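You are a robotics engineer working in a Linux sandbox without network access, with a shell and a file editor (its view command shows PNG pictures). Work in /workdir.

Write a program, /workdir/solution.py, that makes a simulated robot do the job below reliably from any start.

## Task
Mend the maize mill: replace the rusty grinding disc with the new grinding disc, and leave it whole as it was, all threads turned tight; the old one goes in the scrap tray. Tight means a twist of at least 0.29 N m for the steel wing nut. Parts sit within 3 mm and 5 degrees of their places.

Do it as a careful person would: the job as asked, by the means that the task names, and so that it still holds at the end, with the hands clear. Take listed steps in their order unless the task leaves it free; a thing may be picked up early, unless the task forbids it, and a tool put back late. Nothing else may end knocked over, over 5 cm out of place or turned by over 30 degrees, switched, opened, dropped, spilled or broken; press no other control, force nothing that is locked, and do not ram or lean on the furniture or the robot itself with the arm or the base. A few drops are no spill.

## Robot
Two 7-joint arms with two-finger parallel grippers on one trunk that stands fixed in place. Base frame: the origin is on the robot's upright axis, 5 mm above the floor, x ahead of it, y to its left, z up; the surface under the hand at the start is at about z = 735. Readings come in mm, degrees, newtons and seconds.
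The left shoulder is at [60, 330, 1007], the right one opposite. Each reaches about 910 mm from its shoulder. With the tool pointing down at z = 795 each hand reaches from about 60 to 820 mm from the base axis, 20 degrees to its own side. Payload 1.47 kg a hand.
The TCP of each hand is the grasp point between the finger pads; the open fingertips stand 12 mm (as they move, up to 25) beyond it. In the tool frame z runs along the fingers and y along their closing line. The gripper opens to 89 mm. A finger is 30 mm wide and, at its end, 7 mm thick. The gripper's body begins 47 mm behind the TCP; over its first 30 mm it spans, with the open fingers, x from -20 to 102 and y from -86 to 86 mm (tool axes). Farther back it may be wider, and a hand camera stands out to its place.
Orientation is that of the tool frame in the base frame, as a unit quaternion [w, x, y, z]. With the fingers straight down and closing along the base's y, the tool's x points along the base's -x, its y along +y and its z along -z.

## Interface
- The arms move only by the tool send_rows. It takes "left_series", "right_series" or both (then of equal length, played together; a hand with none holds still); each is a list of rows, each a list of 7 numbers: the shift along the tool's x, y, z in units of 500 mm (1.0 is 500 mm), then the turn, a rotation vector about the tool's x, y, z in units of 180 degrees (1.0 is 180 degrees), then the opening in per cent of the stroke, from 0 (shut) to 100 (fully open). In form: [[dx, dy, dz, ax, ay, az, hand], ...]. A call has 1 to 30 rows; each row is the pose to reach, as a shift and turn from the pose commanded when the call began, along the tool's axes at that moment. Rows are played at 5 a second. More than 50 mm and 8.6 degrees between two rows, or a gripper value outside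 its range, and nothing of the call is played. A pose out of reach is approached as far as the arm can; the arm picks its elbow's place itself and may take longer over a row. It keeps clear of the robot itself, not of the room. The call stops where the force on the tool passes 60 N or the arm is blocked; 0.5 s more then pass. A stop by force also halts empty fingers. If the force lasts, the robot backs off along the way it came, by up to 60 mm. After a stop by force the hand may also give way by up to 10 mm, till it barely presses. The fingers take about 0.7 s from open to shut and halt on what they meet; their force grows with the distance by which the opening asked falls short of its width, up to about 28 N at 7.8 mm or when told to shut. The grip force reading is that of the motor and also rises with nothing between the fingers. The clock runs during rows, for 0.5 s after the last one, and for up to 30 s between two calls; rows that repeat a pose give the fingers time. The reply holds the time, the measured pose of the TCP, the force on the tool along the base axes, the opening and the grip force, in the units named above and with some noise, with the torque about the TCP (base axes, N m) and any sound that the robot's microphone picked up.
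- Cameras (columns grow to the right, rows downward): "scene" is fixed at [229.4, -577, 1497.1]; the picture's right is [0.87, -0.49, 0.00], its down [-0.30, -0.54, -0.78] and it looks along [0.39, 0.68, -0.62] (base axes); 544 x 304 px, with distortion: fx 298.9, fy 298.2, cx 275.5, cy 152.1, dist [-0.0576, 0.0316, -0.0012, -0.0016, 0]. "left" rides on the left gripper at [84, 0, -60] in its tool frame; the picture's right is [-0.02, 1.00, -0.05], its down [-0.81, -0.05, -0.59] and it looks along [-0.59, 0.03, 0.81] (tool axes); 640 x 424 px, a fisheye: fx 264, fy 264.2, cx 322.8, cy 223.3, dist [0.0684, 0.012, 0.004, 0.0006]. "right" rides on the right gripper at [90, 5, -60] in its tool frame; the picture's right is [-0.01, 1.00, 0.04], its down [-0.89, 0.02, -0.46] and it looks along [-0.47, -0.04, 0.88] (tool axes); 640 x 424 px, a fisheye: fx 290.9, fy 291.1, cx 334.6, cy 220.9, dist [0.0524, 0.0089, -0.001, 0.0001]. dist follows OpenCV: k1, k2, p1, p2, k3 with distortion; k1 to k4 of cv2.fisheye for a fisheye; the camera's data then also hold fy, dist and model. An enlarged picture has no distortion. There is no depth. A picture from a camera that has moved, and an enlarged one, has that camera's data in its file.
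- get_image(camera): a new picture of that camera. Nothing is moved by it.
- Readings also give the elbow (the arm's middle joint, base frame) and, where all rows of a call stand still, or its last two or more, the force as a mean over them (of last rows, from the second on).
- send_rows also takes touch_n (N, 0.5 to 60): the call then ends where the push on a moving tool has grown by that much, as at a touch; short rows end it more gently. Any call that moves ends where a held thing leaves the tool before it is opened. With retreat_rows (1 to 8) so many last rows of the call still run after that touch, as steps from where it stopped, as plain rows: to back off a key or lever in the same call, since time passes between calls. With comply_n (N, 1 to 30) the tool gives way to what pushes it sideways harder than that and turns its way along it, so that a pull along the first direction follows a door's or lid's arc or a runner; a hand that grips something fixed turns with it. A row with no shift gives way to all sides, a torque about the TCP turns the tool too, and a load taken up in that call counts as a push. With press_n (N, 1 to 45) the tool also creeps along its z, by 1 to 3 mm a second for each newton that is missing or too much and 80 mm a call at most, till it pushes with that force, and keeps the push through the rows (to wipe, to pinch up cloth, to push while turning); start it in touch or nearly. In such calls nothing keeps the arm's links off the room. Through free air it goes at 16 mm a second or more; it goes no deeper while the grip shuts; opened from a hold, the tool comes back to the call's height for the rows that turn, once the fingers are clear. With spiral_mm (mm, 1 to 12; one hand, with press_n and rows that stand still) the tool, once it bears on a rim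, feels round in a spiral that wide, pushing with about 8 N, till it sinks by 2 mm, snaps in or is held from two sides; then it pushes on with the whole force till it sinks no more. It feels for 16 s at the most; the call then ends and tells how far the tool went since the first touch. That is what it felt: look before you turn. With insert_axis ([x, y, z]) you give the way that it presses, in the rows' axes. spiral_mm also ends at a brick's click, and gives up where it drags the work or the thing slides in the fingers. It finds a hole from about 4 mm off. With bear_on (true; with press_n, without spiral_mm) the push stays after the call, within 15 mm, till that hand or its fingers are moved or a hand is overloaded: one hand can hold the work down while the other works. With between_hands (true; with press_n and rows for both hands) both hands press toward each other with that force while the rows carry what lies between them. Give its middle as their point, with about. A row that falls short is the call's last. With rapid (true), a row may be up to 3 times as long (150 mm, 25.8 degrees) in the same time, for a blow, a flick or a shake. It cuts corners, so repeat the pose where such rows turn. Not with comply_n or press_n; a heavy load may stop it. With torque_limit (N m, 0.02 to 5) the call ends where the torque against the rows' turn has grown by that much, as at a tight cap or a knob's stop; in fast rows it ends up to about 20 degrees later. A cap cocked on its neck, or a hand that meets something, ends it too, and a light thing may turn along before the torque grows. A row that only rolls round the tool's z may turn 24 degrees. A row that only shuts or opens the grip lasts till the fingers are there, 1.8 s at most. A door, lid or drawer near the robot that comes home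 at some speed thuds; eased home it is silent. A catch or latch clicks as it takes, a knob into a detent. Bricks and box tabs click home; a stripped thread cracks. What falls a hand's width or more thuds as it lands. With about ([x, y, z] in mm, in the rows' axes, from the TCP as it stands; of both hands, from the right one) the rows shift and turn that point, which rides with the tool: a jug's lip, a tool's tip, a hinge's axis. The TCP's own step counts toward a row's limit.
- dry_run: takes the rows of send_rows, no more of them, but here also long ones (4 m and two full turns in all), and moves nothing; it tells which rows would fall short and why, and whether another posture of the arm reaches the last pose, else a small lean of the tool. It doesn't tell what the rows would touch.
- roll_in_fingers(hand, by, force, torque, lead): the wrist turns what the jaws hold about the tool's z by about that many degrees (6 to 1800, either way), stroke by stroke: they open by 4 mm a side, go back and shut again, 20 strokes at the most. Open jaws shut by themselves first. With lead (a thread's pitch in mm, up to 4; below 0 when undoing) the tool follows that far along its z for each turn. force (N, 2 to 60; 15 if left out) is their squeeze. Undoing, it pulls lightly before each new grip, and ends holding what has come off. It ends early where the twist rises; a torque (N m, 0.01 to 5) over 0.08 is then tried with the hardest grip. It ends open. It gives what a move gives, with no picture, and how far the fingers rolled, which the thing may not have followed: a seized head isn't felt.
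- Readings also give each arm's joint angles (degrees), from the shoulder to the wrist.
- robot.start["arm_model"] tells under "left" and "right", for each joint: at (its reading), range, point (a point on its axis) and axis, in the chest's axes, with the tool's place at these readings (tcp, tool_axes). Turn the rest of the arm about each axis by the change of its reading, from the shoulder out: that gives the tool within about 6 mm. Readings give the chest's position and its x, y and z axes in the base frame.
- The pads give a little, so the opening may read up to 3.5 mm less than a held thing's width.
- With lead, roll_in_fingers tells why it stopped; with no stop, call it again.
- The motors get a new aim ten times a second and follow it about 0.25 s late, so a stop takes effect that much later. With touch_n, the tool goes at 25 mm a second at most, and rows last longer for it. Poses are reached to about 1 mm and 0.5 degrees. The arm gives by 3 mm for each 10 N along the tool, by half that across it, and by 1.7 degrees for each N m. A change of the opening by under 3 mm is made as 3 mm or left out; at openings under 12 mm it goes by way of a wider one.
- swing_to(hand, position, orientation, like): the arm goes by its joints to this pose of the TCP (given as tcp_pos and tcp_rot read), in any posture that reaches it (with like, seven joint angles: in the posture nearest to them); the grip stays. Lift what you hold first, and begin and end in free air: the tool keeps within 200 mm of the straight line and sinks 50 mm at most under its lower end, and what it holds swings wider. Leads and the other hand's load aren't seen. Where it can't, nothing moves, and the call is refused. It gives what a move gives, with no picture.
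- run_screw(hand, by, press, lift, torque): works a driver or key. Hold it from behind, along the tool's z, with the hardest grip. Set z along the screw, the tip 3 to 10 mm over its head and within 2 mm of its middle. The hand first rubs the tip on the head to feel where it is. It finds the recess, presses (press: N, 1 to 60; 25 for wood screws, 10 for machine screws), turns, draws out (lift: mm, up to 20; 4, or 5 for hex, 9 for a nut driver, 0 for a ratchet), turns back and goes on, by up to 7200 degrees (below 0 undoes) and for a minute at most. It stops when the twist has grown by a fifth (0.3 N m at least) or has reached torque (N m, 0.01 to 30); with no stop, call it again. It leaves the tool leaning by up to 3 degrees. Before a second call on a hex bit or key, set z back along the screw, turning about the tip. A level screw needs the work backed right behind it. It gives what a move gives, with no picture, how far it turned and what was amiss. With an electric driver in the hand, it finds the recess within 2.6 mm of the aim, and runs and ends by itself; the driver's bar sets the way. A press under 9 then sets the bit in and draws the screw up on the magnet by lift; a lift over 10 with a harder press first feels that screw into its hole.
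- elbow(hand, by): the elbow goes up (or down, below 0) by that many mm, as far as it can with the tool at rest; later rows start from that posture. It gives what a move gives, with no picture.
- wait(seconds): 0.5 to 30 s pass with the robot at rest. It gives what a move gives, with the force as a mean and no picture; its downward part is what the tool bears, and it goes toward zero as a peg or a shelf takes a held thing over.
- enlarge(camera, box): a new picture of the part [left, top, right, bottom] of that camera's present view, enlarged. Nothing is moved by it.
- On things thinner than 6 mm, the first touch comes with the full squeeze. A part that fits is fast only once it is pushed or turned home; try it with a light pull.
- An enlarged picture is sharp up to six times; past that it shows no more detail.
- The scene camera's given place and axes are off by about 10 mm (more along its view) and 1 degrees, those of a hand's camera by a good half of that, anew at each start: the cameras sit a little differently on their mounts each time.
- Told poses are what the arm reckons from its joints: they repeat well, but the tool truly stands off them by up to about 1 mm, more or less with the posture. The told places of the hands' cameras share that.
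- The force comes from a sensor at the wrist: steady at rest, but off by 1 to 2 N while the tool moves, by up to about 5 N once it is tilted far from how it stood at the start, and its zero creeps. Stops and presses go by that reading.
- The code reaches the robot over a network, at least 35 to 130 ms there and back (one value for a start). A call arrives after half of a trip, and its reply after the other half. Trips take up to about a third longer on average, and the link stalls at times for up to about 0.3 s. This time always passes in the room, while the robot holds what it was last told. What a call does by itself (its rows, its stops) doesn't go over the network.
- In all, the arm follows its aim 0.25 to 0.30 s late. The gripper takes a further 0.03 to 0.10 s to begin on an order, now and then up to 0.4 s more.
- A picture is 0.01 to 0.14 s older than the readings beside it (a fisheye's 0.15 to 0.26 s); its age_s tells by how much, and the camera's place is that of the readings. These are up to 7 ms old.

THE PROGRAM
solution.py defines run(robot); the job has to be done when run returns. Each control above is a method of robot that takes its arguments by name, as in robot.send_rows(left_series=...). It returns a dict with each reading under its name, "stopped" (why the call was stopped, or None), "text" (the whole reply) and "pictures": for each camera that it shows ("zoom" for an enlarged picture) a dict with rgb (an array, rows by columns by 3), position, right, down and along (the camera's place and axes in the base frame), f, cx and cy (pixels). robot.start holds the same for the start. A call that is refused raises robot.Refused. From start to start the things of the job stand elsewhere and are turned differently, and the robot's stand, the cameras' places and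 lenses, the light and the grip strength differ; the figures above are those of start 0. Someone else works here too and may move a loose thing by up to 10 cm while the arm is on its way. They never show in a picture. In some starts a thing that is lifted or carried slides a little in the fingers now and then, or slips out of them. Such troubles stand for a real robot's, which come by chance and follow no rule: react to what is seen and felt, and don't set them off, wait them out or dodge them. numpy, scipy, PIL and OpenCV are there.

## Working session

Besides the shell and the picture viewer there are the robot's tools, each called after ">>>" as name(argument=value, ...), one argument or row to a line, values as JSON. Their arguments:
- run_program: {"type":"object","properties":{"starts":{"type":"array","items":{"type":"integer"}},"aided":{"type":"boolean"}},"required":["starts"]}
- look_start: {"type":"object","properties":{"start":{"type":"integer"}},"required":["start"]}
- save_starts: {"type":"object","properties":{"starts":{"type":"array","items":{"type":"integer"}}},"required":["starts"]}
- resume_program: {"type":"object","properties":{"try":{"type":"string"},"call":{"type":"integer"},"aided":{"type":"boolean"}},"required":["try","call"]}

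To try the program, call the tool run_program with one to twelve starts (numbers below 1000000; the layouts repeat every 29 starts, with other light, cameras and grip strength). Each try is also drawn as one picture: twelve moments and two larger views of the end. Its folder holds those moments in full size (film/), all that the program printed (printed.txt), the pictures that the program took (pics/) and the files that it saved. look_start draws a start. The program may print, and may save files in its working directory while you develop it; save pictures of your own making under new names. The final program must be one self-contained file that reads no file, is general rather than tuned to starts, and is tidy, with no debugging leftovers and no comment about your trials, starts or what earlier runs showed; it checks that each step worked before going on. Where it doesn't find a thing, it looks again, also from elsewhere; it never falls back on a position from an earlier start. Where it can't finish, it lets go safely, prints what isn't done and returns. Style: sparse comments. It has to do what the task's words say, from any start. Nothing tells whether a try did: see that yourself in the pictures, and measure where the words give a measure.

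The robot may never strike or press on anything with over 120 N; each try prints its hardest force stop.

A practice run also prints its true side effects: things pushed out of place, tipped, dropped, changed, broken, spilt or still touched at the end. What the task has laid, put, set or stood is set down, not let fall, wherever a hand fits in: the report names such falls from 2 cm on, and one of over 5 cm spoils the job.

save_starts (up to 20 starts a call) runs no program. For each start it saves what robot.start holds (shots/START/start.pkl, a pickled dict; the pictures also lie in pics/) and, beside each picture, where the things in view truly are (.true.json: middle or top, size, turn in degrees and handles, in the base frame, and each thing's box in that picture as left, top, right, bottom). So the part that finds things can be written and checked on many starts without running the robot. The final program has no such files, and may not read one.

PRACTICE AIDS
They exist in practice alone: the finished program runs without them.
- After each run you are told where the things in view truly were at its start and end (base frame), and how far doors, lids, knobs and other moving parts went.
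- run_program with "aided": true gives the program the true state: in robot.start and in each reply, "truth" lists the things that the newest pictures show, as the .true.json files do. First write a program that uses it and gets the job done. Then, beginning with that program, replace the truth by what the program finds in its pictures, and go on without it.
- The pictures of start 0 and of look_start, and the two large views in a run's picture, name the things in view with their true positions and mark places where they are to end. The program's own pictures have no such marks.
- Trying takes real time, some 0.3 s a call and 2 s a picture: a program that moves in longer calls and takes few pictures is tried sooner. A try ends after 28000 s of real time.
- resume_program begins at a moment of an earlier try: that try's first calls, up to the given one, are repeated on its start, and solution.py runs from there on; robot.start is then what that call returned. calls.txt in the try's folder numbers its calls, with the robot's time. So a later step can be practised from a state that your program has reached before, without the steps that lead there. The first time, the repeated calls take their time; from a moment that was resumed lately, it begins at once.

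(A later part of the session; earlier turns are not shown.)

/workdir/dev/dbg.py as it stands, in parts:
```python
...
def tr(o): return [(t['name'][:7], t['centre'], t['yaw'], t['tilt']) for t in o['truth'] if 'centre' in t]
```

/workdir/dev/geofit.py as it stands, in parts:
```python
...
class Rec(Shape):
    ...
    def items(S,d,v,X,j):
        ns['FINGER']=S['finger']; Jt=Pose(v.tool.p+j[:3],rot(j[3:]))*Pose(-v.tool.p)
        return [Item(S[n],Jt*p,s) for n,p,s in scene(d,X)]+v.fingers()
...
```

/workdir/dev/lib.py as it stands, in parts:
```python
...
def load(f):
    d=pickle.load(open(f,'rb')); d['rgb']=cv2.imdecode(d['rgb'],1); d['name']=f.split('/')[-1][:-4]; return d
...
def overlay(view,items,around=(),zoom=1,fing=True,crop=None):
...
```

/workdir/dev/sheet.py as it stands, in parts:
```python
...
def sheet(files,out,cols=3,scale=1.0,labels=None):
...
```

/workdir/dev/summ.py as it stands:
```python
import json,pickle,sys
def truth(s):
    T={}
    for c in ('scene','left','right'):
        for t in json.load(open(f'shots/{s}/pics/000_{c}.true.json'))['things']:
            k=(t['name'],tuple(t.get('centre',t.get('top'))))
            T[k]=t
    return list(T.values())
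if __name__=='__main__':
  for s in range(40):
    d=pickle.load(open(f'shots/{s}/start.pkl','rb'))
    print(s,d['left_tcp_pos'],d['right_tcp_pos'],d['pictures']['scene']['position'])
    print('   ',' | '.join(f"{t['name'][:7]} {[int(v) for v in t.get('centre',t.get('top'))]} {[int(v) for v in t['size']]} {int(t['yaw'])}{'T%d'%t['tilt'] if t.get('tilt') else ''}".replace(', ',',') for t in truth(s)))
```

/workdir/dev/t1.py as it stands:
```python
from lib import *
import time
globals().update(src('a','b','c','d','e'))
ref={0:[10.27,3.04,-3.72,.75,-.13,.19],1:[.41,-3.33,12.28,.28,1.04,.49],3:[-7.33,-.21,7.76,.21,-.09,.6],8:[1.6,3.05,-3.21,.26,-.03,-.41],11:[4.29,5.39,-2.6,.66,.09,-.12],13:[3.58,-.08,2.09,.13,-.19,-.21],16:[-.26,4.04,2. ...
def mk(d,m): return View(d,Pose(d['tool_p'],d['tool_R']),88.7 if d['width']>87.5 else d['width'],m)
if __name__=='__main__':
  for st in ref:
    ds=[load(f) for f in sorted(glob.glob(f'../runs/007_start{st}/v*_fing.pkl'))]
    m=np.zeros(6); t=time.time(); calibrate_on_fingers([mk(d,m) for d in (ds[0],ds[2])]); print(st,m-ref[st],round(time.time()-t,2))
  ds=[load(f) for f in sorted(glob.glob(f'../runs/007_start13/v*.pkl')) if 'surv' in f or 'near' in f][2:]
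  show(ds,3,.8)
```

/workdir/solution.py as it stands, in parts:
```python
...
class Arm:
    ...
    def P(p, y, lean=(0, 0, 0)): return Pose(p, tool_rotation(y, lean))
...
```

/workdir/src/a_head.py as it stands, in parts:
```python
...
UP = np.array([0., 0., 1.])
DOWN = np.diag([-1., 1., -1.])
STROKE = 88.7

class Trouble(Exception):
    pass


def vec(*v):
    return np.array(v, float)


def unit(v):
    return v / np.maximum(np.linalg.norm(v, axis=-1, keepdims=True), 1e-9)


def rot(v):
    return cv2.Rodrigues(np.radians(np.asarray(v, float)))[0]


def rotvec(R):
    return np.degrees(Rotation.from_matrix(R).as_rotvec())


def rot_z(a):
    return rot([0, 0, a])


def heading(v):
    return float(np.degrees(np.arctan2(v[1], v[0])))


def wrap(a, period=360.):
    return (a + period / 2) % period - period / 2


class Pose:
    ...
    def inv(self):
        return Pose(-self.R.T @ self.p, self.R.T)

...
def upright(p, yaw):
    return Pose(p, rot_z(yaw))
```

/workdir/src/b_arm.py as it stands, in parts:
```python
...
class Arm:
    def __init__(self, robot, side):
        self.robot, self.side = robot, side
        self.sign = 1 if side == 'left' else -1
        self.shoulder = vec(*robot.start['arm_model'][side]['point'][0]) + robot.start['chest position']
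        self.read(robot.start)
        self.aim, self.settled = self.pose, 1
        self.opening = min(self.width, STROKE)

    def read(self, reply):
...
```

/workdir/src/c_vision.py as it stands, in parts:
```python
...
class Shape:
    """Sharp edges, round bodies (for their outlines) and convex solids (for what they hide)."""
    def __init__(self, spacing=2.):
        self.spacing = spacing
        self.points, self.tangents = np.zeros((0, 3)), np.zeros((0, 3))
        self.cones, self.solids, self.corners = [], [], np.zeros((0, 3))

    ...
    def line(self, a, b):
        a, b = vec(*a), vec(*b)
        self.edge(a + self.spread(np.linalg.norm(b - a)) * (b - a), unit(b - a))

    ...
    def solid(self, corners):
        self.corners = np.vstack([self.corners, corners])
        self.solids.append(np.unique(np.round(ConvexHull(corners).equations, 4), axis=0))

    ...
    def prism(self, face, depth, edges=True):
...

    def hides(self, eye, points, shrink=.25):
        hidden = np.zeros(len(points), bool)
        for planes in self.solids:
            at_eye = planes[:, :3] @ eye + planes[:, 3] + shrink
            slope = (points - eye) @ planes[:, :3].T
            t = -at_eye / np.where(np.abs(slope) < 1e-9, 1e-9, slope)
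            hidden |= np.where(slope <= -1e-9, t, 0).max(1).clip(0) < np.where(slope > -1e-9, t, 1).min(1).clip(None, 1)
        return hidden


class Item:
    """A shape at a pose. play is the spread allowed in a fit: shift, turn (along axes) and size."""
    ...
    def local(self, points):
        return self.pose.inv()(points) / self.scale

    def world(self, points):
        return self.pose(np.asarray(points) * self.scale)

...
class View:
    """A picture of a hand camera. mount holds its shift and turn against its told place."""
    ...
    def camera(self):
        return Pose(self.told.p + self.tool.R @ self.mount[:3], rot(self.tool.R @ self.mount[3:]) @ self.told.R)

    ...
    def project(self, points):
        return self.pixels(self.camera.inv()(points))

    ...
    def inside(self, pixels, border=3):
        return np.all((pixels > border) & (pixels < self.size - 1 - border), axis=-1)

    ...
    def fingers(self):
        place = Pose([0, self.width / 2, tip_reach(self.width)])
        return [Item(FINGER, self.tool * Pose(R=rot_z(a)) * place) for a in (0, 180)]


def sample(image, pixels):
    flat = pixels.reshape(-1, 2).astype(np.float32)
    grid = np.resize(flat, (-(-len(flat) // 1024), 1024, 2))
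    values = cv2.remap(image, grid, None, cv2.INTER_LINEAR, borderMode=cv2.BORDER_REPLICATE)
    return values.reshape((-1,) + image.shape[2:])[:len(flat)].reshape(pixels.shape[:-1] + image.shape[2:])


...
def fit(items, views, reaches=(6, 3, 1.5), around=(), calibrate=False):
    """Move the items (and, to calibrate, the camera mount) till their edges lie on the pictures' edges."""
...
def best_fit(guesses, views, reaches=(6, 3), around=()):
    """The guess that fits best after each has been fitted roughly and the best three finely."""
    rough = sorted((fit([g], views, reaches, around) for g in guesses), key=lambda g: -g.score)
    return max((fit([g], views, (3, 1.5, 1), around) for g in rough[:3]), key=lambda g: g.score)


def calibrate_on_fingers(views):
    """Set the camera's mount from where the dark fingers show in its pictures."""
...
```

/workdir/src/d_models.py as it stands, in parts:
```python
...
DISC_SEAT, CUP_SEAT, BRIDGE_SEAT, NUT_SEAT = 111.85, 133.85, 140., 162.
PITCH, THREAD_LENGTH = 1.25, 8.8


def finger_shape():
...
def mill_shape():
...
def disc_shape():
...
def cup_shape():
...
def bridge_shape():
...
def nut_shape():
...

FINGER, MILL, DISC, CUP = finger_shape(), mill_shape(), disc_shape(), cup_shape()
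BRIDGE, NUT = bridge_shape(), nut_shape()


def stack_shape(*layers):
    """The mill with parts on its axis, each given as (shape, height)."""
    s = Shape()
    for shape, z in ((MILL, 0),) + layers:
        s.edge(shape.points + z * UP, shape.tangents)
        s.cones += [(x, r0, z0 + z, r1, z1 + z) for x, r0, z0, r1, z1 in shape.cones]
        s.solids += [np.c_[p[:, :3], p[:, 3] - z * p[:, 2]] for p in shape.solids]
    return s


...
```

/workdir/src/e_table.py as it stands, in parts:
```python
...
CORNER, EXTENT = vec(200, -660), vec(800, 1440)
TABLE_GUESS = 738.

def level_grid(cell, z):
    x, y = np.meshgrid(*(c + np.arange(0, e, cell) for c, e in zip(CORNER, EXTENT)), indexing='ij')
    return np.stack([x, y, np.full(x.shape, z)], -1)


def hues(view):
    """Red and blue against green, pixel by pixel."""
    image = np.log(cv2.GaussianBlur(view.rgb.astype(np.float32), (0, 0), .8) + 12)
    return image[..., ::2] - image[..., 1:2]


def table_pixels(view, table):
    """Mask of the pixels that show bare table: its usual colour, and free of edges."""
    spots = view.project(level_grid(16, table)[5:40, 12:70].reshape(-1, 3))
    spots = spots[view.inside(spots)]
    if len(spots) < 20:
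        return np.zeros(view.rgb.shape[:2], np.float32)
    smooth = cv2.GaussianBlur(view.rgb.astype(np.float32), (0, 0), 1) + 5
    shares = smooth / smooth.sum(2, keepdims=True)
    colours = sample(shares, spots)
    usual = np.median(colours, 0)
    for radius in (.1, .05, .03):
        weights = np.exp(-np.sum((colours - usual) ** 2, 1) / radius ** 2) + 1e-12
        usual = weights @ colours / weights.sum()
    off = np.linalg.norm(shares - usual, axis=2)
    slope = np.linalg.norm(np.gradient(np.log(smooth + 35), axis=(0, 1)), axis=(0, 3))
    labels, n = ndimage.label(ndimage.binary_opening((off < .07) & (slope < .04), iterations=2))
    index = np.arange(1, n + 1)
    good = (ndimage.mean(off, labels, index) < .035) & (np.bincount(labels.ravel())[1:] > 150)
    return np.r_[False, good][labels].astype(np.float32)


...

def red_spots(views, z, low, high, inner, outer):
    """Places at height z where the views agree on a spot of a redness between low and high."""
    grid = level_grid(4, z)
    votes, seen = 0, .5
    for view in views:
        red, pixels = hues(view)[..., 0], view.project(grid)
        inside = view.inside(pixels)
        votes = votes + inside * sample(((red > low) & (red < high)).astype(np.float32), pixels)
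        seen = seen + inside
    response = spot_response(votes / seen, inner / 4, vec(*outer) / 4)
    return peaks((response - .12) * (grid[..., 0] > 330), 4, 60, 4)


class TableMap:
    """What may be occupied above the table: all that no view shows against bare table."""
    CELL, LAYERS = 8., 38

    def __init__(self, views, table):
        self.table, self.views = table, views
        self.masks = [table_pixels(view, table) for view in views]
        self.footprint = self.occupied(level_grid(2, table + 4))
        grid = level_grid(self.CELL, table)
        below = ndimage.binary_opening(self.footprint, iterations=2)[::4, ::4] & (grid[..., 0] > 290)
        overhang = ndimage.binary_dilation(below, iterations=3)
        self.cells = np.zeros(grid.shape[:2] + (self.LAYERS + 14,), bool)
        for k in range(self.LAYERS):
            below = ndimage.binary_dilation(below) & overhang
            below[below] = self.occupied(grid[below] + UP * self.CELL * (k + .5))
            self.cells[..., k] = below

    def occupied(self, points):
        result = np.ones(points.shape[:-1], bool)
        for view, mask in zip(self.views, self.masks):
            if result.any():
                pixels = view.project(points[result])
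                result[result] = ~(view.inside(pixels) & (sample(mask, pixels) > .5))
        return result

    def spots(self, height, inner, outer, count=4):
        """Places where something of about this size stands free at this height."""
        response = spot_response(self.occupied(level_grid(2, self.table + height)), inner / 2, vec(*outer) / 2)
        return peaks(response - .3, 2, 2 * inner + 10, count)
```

```bash
cd /workdir && python - <<'E'
p='src/a_head.py'; s=open(p).read()
s=s.replace('''class Trouble(Exception):
    pass
''','''class Trouble(Exception):
    """A step did not work; it may be tried again."""
''')
open(p,'w').write(s)

p='src/c_vision.py'; s=open(p).read()
s=s.replace("self.cones, self.solids, self.corners = [], [], np.zeros((0, 3))","self.cones, self.solids, self.hulls = [], [], []")
s=s.replace("        self.corners = np.vstack([self.corners, corners])\n","        self.hulls.append(corners)\n")
s=s.replace('''    def hides(self, eye, points, shrink=.25):
        return self.shape.hides(self.local(eye), self.local(points), shrink)
''','''    def corners(self):
        return self.world(np.vstack(self.shape.hulls))

    def guess(self, pose=None, play=None, axes=None):
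        return Item(self.shape, pose or self.pose, self.scale, play, axes)

    def hides(self, eye, points, shrink=.25):
        return self.shape.hides(self.local(eye), self.local(points), shrink)
''')
open(p,'w').write(s)

p='src/d_models.py'; s=open(p).read()
s=s.replace('''FINGER, MILL, DISC, CUP = finger_shape(), mill_shape(), disc_shape(), cup_shape()
BRIDGE, NUT = bridge_shape(), nut_shape()
''','''def tray_shape():
    s = Shape(4.)
    for a in range(0, 360, 90):
        for x, z in ((72, 0), (72, 27), (69, 27), (69, 4)):
            s.line(rot_z(a) @ (x, -55, z), rot_z(a) @ (x, 55, z))
        s.prism([rot_z(a) @ (x, y, 0) for x, y in ((69, -70), (72, -70), (72, 70), (69, 70))], 27 * UP, False)
    return s


FINGER, MILL, DISC, CUP = finger_shape(), mill_shape(), disc_shape(), cup_shape()
BRIDGE, NUT, TRAY = bridge_shape(), nut_shape(), tray_shape()
''')
s=s.replace("        s.solids += [np.c_","        s.hulls += [corners + z * UP for corners in shape.hulls]\n        s.solids += [np.c_")
open(p,'w').write(s)
E
cat > dev/t5.py <<'E'
from t1 import *
import os; os.chdir('/workdir')
from summ import truth
ims=[]
for st in ref:
    fs=sorted(glob.glob(f'runs/007_start{st}/v*surv*.pkl')); mt={'left':np.array(ref[st]),'right':np.zeros(6)}
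    D=[load(f) for f in fs]; V=[mk(d,mt[d['side']]) for d in D]
    calibrate_on_fingers([V[1],V[2],V[3]])
    T=truth(st); g=lambda n:[t for t in T if n in t['name']]; tz=g('new')[0]['foot_top_z'][0]; tr=g('scrap')[0]
    t0=time.time(); p=red_spots(V,tz+10,.55,9,70,(110,125))[0]
    it=best_fit([Item(TRAY,upright([*p,tz],a),1,[15,15,1.5,0,0,15,.06]) for a in range(0,90,18)],V[2:4],(16,10,6))
    nd=g('new')[0]; M=TableMap(V,tz); c=M.spots(4,42,(52,60))
    r=[fit([Item(DISC,upright([*p,tz],0),nd['size'][0]/90,[10,10,1,0,0,0])],V,(10,6,3)) for p in c]
    print(st,round(it.score,2),it.pose.p-tr['top'],round(wrap(it.pose.yaw-tr['yaw'],90),1),round(it.scale*144,1),tr['size'],'%.1f'%(time.time()-t0),'disc',[round(i.score,2) for i in r],r[0].pose.p[:2]-nd['centre'][:2])
    if st in (0,8,13): ims+=[overlay(v,[it],zoom=3,fing=False,crop=(it.pose.p,480)) for v in V[2:4]]
sheet(ims,'dev/s.jpg',3,1)
E
cd dev && python t5.py
```

```text
0 0.48 [ 1.27 -2.17 -4.28] 0.8 126.4 [134.0, 134.0] 1.0 disc [0.47, 0.24, 0.21, 0.23] [-0.46  0.15]
1 0.51 [ 2.69  6.68 -0.54] 0.6 135.4 [140.0, 140.0] 1.1 disc [0.5, 0.21, 0.27, 0.12] [-0.68  0.28]
3 0.52 [ 5.36  2.46 -0.26] 0.3 139.6 [136.0, 136.0] 1.0 disc [0.54, 0.21, 0.15, 0.19] [ 0.27 -0.67]
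8 0.55 [-1.55 -0.82 -4.59] -0.5 154.4 [153.0, 153.0] 1.0 disc [0.52, 0.2, 0.27, 0.09] [-1.8  -4.74]
11 0.52 [ 5.88 -1.62 -7.29] -1.6 157.1 [154.0, 154.0] 1.1 disc [0.47, 0.21, 0.22, 0.19] [ 0.58 -0.66]
13 0.54 [ 1.8   3.48 -8.98] -0.1 129.4 [137.0, 137.0] 1.1 disc [0.48, 0.29, 0.25, 0.3] [-0.25 -0.51]
16 0.62 [ 0.74 -1.18  0.74] 0.4 143.0 [144.0, 144.0] 1.0 disc [0.52, 0.35, 0.19, 0.24] [-0.95 -1.47]
20 0.57 [-7.68 -2.01 -0.22] 0.2 146.8 [145.0, 145.0] 1.0 disc [0.5, 0.26, 0.19, 0.21] [0.16 0.67]
22 0.53 [-6.53 -7.54 -8.29] -0.1 136.9 [136.0, 136.0] 1.0 disc [0.42, 0.3, 0.21, 0.28] [-0.34 -0.24]
28 0.52 [-0.44  6.99 -2.98] -0.7 140.9 [145.0, 145.0] 1.0 disc [0.42, 0.21, 0.23, 0.17] [-2.79 -2.88]
39 0.49 [ 3.55  0.18 -7.45] 0.4 145.9 [142.0, 142.0] 0.9 disc [0.25, 0.51, 0.18, 0.22] [  63.7  -742.46]
```

View /workdir/dev/s.jpg

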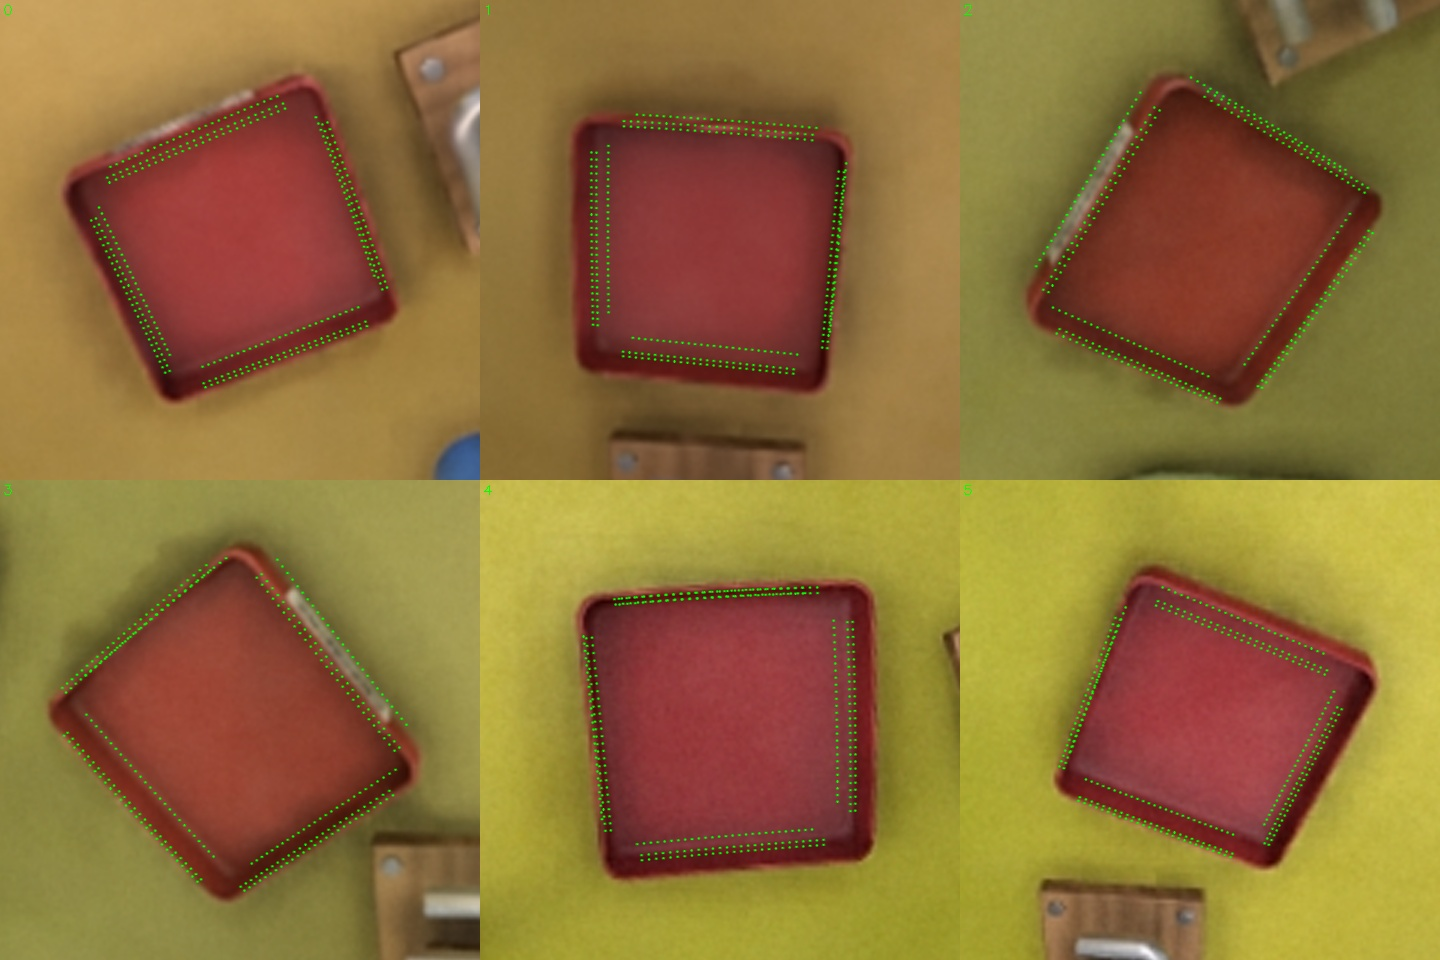

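```bash
cd /workdir && cat > dev/t6.py <<'E'
from t1 import *
import os; os.chdir('/workdir')
from summ import truth
out=[];P=[]
for st in range(40):
    d=pickle.load(open(f'shots/{st}/start.pkl','rb')); tr=[t for t in truth(st) if 'scrap' in t['name']][0]; row=[]
    P.append([*d['left_tcp_pos'],*d['right_tcp_pos']])
    for side in('left','right'):
        v=View(d['pictures'][side],Pose(d[side+'_tcp_pos'],DOWN),88.7,np.zeros(6)); h=hues(v)[...,0]
        u=v.project(np.array([tr['top']])); g=v.project(level_grid(16,738)[5:25,25:60].reshape(-1,3))
        row+=[int(100*sample(h,u)[0]) if v.inside(u)[0] else -99,int(100*np.median(sample(h,g)))]
    out.append(f'{st}:{row}')
print(' '.join(out).replace(', ',',')); print(np.min(P,0),np.max(P,0)); print(d['pictures']['left'].keys(), d['arm_model']['left']['range'])
E
cd dev && python t6.py
```

```text
0:[88,19,90,21] 1:[68,11,87,23] 2:[93,0,85,-2] 3:[63,9,82,23] 4:[78,5,89,8] 5:[86,24,85,23] 6:[86,15,75,8] 7:[92,7,91,16] 8:[81,4,78,5] 9:[65,6,68,11] 10:[83,9,76,-3] 11:[77,10,82,10] 12:[83,13,76,11] 13:[88,1,95,5] 14:[92,26,77,14] 15:[80,5,83,8] 16:[93,11,84,13] 17:[79,23,74,18] 18:[89,16,78,14] 19:[86,0,92,-1] 20:[85,31,81,23] 21:[87,18,83,12] 22:[94,26,94,27] 23:[95,25,100,28] 24:[96,27,86,21] 25:[76,16,73,15] 26:[98,33,85,22] 27:[70,2,61,1] 28:[84,10,76,3] 29:[80,6,99,16] 30:[78,-1,79,0] 31:[73,16,83,21] 32:[82,7,96,6] 33:[84,21,81,23] 34:[80,6,76,8] 35:[90,7,76,0] 36:[87,14,83,12] 37:[76,12,86,15] 38:[79,1,96,11] 39:[86,0,78,0]
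[ 318.2   66.5 1111.3  317.1 -230.1 1103.6] [ 472.3  465.  1226.   391.   -10.7 1227.1]
dict_keys(['position', 'right', 'down', 'along', 'f', 'cx', 'cy', 'fy', 'dist', 'model', 'age_s', 'rgb']) [[-175.0, 175.0], [-116.0, 118.0], [-175.0, 175.0], [-3.0, 181.0], [-175.0, 175.0], [-95.0, 178.0], [-175.0, 175.0]]
```

```bash
cd /workdir && cat > src/b_arm.py <<'E'


# ---------------------------------------------------------------- arms

def tip_reach(width):
    """How far the fingertips stand beyond the TCP at this opening."""
    return float(np.sqrt(55 ** 2 - (35.47 - (STROKE - width) / 2) ** 2) - 30.04)


def tool_rotation(yaw, lean=(0, 0, 0)):
    return rot(lean) @ rot_z(yaw) @ DOWN


def split_rotation(R):
    """Yaw and lean (a level rotation vector) of a tool rotation."""
    axis = vec(R[1, 2], -R[0, 2], 0)
    lean = unit(axis) * np.degrees(np.arctan2(np.linalg.norm(axis), -R[2, 2]))
    return heading((rot(-lean) @ R @ DOWN)[:, 0]), lean


def hand_outline(width):
    """Points on the underside of fingers, links, body, camera and wrist, in the tool frame."""
    tip, y = tip_reach(width), width / 2
    patches = [(-15, 15, y, y + 7, tip), (-9, 9, y + 7, y + 15, tip - 12), (-18, 18, y, y + 26, tip - 38),
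               (-20, 20, 0, max(y + 42, 68), -47), (-37, 37, 0, 50, -65), (30, 104, 0, 18, -47),
               (-57, -37, 0, 25, -85), (-45, 45, 0, 45, -150)]
    half = np.array([(x, y, z) for x0, x1, y0, y1, z in patches for x in np.linspace(x0, x1, int((x1 - x0) / 12) + 2)
                     for y in np.linspace(y0, y1, int((y1 - y0) / 12) + 2)])
    return np.vstack([half, half * (1, -1, 1)])


class Arm:
    """aim is the pose last commanded, as far as it is known; pose is the measured one."""

    def __init__(self, robot, side):
        self.robot, self.side = robot, side
        self.sign = 1 if side == 'left' else -1
        self.shoulder = vec(*robot.start['arm_model'][side]['point'][0]) + robot.start['chest position']
        self.read(robot.start)
        self.aim = self.pose
        self.opening = self.width

    def read(self, reply):
        w, x, y, z = reply[self.side + '_tcp_rot']
        self.pose = Pose(reply[self.side + '_tcp_pos'], Rotation.from_quat([x, y, z, w]).as_matrix())
        width = reply[self.side + '_grip_width']
        self.width = STROKE if width > STROKE - 1.2 else width
        self.force = vec(*reply[self.side + '_ft_force'])
        self.moment = vec(*reply[self.side + '_moment'])
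        self.joints = reply[self.side + '_joint angles']
        self.elbow = vec(*reply[self.side + '_elbow'])
        self.stopped, self.text = reply['stopped'], reply['text']

    def bearing(self, p):
        return heading(p - self.shoulder)

    def middle_yaw(self, p):
        """The tool's yaw at which the last joint is in the middle of its range."""
        return self.bearing(p) + 180 * self.sign

    def wrist_turn(self, pose):
        return wrap(split_rotation(pose.R)[0] - self.middle_yaw(pose.p))

    def over(self, p, wrist_turn):
        return Pose(p, tool_rotation(self.middle_yaw(vec(*p)) + wrist_turn))

    def wrist(self, pose):
        z = pose.R[:, 2]
        flange = pose.p - 246.8 * z
        out = flange - self.shoulder
        return flange - 76 * unit(out - z * (out @ z))

    def slack(self, pose):
        """Arm length to spare at this pose."""
        return 648.8 - float(np.linalg.norm(self.wrist(pose) - self.shoulder))

    def outward(self, p):
        """Axis about which a lean of the tool gains reach."""
        return rot_z(self.bearing(p)) @ (0, -1, 0)

    def leaned(self, pose, slack=10):
        """The pose, leaned as much as it takes to reach it."""
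        for _ in range(45):
            if self.slack(pose) < slack:
                pose = Pose(pose.p, rot(self.outward(pose.p)) @ pose.R)
        return pose

    def forearm(self, pose):
        """Points on the underside of the forearm, with the elbow up."""
        wrist = self.wrist(pose)
        line = wrist + np.arange(-40, 161, 20)[:, None] * unit(self.shoulder - wrist) - 55 * UP
        return np.vstack([line + d * self.outward(pose.p) for d in (-40, -20, 0, 20, 40)])

    def between(self, a, b, step=45., turn=8.):
        """Poses from a to b, turning the way the last joint allows."""
        (_, la), (_, lb) = split_rotation(a.R), split_rotation(b.R)
        ya, yb = (self.middle_yaw(c.p) + self.wrist_turn(c) for c in (a, b))
        n = max(np.linalg.norm(b.p - a.p) / step, (abs(yb - ya) + np.linalg.norm(lb - la)) / turn, 1)
        ts = np.linspace(0, 1, int(np.ceil(n - 1e-6)) + 1)[1:]
        return [Pose(a.p + t * (b.p - a.p), tool_rotation(ya + t * (yb - ya), la + t * (lb - la))) for t in ts]

    def play(self, steps, **options):
        """Run through poses and openings; False if the motion was stopped or fell short."""
        for first in range(0, len(steps), 30):
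            back, pose, rows = self.aim.inv(), self.aim, []
            for step in steps[first:first + 30]:
                if isinstance(step, Pose):
                    pose = step
                else:
                    self.opening = float(np.clip(step, 0, STROKE))
                d = back * pose
                row = np.r_[d.p / 500, rotvec(d.R) / 180, 100 * self.opening / STROKE]
                rows.append([round(float(v), 7) for v in row])
            self.read(self.robot.send_rows(**{self.side + '_series': rows}, **options))
            failed = self.stopped or 'out of reach' in self.text
            self.aim = self.pose if failed or 'press_n' in options or 'comply_n' in options else pose
            if failed:
                return False
        return True

    def move(self, *goals, step=45., turn=8., hold=0, **options):
        steps, last = [], self.aim
        for goal in goals:
            if isinstance(goal, Pose):
                steps += self.between(last, goal, step, turn)
                last = goal
            else:
                steps.append(goal)
        return self.play(steps + [last] * hold, **options)

    def settle(self, goal, within=.4):
        """Go to a nearby pose in free air, correcting for what the arm misses it by."""
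        for _ in range(3):
            if np.linalg.norm(self.pose.p - goal.p) > within or np.linalg.norm(rotvec(self.pose.R.T @ goal.R)) > within:
                self.aim = self.pose
                self.move(goal, step=10, turn=5, hold=1)
        self.aim = self.pose

    def jaws(self, opening):
        self.play([opening])
        return self.width

    def raise_elbow(self):
        axis = unit(self.wrist(self.pose) - self.shoulder)
        out = self.elbow - self.shoulder
        out -= axis * (out @ axis)
        missing = np.linalg.norm(out) * np.hypot(*axis[:2]) - out[2]
        if missing > .1 * np.linalg.norm(out) + 5:
            try:
                self.read(self.robot.elbow(hand=self.side, by=round(float(min(.9 * missing, 150)))))
                self.aim = self.pose
            except self.robot.Refused:
                pass
E
python - <<'E'
p='/workdir/src/e_table.py'; s=open(p).read()
a=s.index('def hues'); b=s.index('def table_pixels'); s=s[:a]+s[b:]
a=s.index('def red_spots'); b=s.index('class TableMap')
s=s[:a]+'''def find_tray(views, table, sizes, hiding=()):
    """The red square that the views agree on, or None."""
    grid = level_grid(3, table + 20)
    red, other = np.zeros((2,) + grid.shape[:2], np.float32)
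    for view in views:
        image = np.log(cv2.GaussianBlur(view.rgb.astype(np.float32), (0, 0), .8) + 12)
        pixels = view.project(grid)
        seen = view.inside(pixels) & (np.linalg.norm(grid - view.camera.p, axis=2) < 2 * (view.camera.p[2] - table))
        for item in [*hiding, *view.fingers()]:
            seen[seen] = ~item.hides(view.camera.p, grid[seen], -3)
        redness = sample(image[..., 0] - image[..., 1], pixels)
        is_red = redness > np.median(redness[seen & (grid[..., 0] > 250)]) + .3
        red += seen & is_red
        other += seen & ~is_red
    evidence = np.sign(red - 2 * other)
    best = None
    for size in sizes:
        n = int(size / 3)
        cells = np.dstack([*np.mgrid[-n:n + 1, -n:n + 1], np.zeros((2 * n + 1,) * 2)]) * 3
        for yaw in range(0, 90, 5):
            r = np.abs(cells @ rot_z(yaw)).max(2) - size / 2
            inside, ring = np.clip(.5 - r / 3, 0, 1), (r > 1.5) & (r < 15)
            response = cv2.filter2D(evidence, -1, inside / inside.sum() - ring / ring.sum()) * (grid[..., 0] > 300) / 2
            at = np.unravel_index(response.argmax(), response.shape)
            if best is None or response[at] > best.score:
                best = Item(TRAY, upright(grid[at] - 20 * UP, yaw), size / TRAY_SIZE)
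                best.score = float(response[at])
    return best if best.score > .55 else None


'''+s[b:]
s=s.replace('''        self.footprint = self.occupied(level_grid(2, table + 4))
        grid = level_grid(self.CELL, table)
        below = ndimage.binary_opening(self.footprint, iterations=2)[::4, ::4] & (grid[..., 0] > 290)
        overhang = ndimage.binary_dilation(below, iterations=3)
        self.cells = np.zeros(grid.shape[:2] + (self.LAYERS + 14,), bool)
        for k in range(self.LAYERS):
            below = ndimage.binary_dilation(below) & overhang
            below[below] = self.occupied(grid[below] + UP * self.CELL * (k + .5))
            self.cells[..., k] = below
''','''
    def heights(self):
        grid = level_grid(CELL, self.table)
        footprint = ndimage.binary_opening(self.occupied(level_grid(CELL / 2, self.table + 4)), iterations=2)
        below = footprint[::2, ::2] & (grid[..., 0] > 270)
        overhang = ndimage.binary_dilation(below, iterations=5)
        heights = np.zeros(below.shape, np.float32)
        for z in range(4, TALLEST, 8):
            below[below] = self.occupied(grid[below] + z * UP)
            heights[below] = z + 4
            below = ndimage.binary_dilation(below) & overhang
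        return heights
''').replace("    CELL, LAYERS = 8., 38\n","").replace("TABLE_GUESS = 738.","CELL, TALLEST, TABLE_GUESS = 4., 304, 738.")
s+='''

def paint(heights, corners, value, grow=0):
    """Set a height map to a value under these points."""
    outline = cv2.convexHull(np.round(16 * (corners[:, 1::-1] - CORNER[::-1]) / CELL).astype(np.int32))
    cv2.fillConvexPoly(heights, outline, float(value), shift=4)
    if grow:
        cv2.polylines(heights, [outline], True, float(value), int(2 * grow / CELL), shift=4)


class Relief:
    """Heights of all that stands on the table, grown by several margins."""
    WEIGHTS = {4: 6., 12: 1.5, 20: .4, 28: .15}

    def __init__(self, table, clutter, items):
        self.table, self.grown = table, {}
        known = np.zeros_like(clutter)
        for corners in sorted((i.world(h) for i in items for h in i.shape.hulls), key=lambda c: c[:, 2].max()):
            paint(known, corners, corners[:, 2].max() - table)
        self.heights = np.maximum(clutter, known)
        for margin in self.WEIGHTS:
            n = int(margin / CELL)
            grown = cv2.dilate(self.heights, (np.hypot(*np.mgrid[-n:n + 1, -n:n + 1]) < n + .5).astype(np.uint8))
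            self.grown[margin] = table + np.where(grown > 0, grown + min(margin, 20), 0)

    def depths(self, points, margin):
        """How far each point lies under the grown relief."""
        i, j = np.clip(np.round((points[:, :2] - CORNER) / CELL), 0, EXTENT / CELL - 1).astype(int).T
        return self.grown[margin][i, j] - points[:, 2]

    def crowding(self, points):
        return sum(w * np.clip(self.depths(points, m) / 10, 0, 2).sum() for m, w in self.WEIGHTS.items())

    def room(self, above=0):
        """Distance from each cell to the nearest thing higher than this."""
        return CELL * ndimage.distance_transform_edt(self.heights <= above)
'''
open(p,'w').write(s)
p='/workdir/src/d_models.py'; s=open(p).read()
a=s.index('def tray_shape'); b=s.index('FINGER, MILL')
s=s[:a]+'''def tray_shape():
    s, h = Shape(), TRAY_SIZE / 2
    for a in range(0, 360, 90):
        s.prism([rot_z(a) @ (x, y, 0) for x, y in ((h - 4, -h), (h, -h), (h, h), (h - 4, h))], 34 * UP, False)
    return s


'''+s[b:]
s=s.replace("PITCH, THREAD_LENGTH = 1.25, 8.8","PITCH, THREAD_LENGTH = 1.25, 8.8\nMILL_TOP, TRAY_SIZE, TRAY_FLOOR = 196.3, 150., 4.")
open(p,'w').write(s)
E
cat > dev/t5.py <<'E'
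from t1 import *
import os; os.chdir('/workdir')
from summ import truth
ims=[]
for st in ref:
    fs=sorted(glob.glob(f'runs/007_start{st}/v*surv*.pkl')); mt={'left':np.array(ref[st]),'right':np.zeros(6)}
    D=[load(f) for f in fs]; V=[mk(d,mt[d['side']]) for d in D]
    calibrate_on_fingers([V[1],V[2],V[3]]); del V[4]
    T=truth(st); g=lambda n:[t for t in T if n in t['name']]; tz=g('new')[0]['foot_top_z'][0]; tr=g('scrap')[0]
    t0=time.time(); it=find_tray(V,tz,range(132,170,6)); t1=time.time(); one=find_tray(V[2:3],tz,[it.scale*150]); t2=time.time()
    H=TableMap(V,tz).heights()
    print(st,round(it.score,2),it.pose.p-tr['top'],round(wrap(it.pose.yaw-tr['yaw'],90),1),round(it.scale*150,1),tr['size'],'one',round(one.score,2),one.pose.p-tr['top'],'%.1f %.1f %.1f'%(t1-t0,t2-t1,time.time()-t2))
    im=cv2.applyColorMap((H*.83).astype(np.uint8),cv2.COLORMAP_JET); im[H==0]=0
    ims.append(np.ascontiguousarray(im[::-1,::-1]))
sheet(ims,'dev/s.jpg',4,1,[str(s) for s in ref])
E
cd dev && python t5.py
```

```text
0 0.96 [ 2. -5. -4.] 1.0 138.0 [134.0, 134.0] one 0.98 [-1. -5. -4.] 1.3 0.2 0.7
1 0.91 [ 1. -2. -4.] -1.0 144.0 [140.0, 140.0] one 0.97 [ 4. -5. -4.] 1.3 0.2 0.8
3 0.87 [ 1. -2. -4.] 0.0 138.0 [136.0, 136.0] one 0.97 [ 7. -2. -4.] 1.3 0.2 0.9
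8 0.93 [-1. -2. -3.] -1.0 156.0 [153.0, 153.0] one 0.95 [-1. -2. -3.] 1.4 0.2 0.8
11 0.94 [ 3.  1. -4.] 1.0 162.0 [154.0, 154.0] one 0.95 [ 6.  1. -4.] 1.3 0.1 0.8
13 0.92 [ 2.  3. -5.] 1.0 144.0 [137.0, 137.0] one 0.98 [ 8.  6. -5.] 1.3 0.2 0.8
16 0.97 [ 0. -1. -4.] -1.0 150.0 [144.0, 144.0] one 0.97 [ 3. -1. -4.] 1.3 0.2 0.7
20 0.93 [ 1. -3. -4.] 1.0 150.0 [145.0, 145.0] one 0.97 [-5. -6. -4.] 1.3 0.2 0.8
22 0.92 [ 0.  0. -4.] 2.0 144.0 [136.0, 136.0] one 0.9 [-9. -9. -4.] 1.3 0.2 0.7
28 0.92 [ 2.  0. -4.] -2.0 156.0 [145.0, 145.0] one 0.95 [ 5. -3. -4.] 1.3 0.2 0.8
39 0.9 [-1.  2. -4.] -1.0 150.0 [142.0, 142.0] one 0.96 [ 5. -1. -4.] 1.3 0.2 0.8
```

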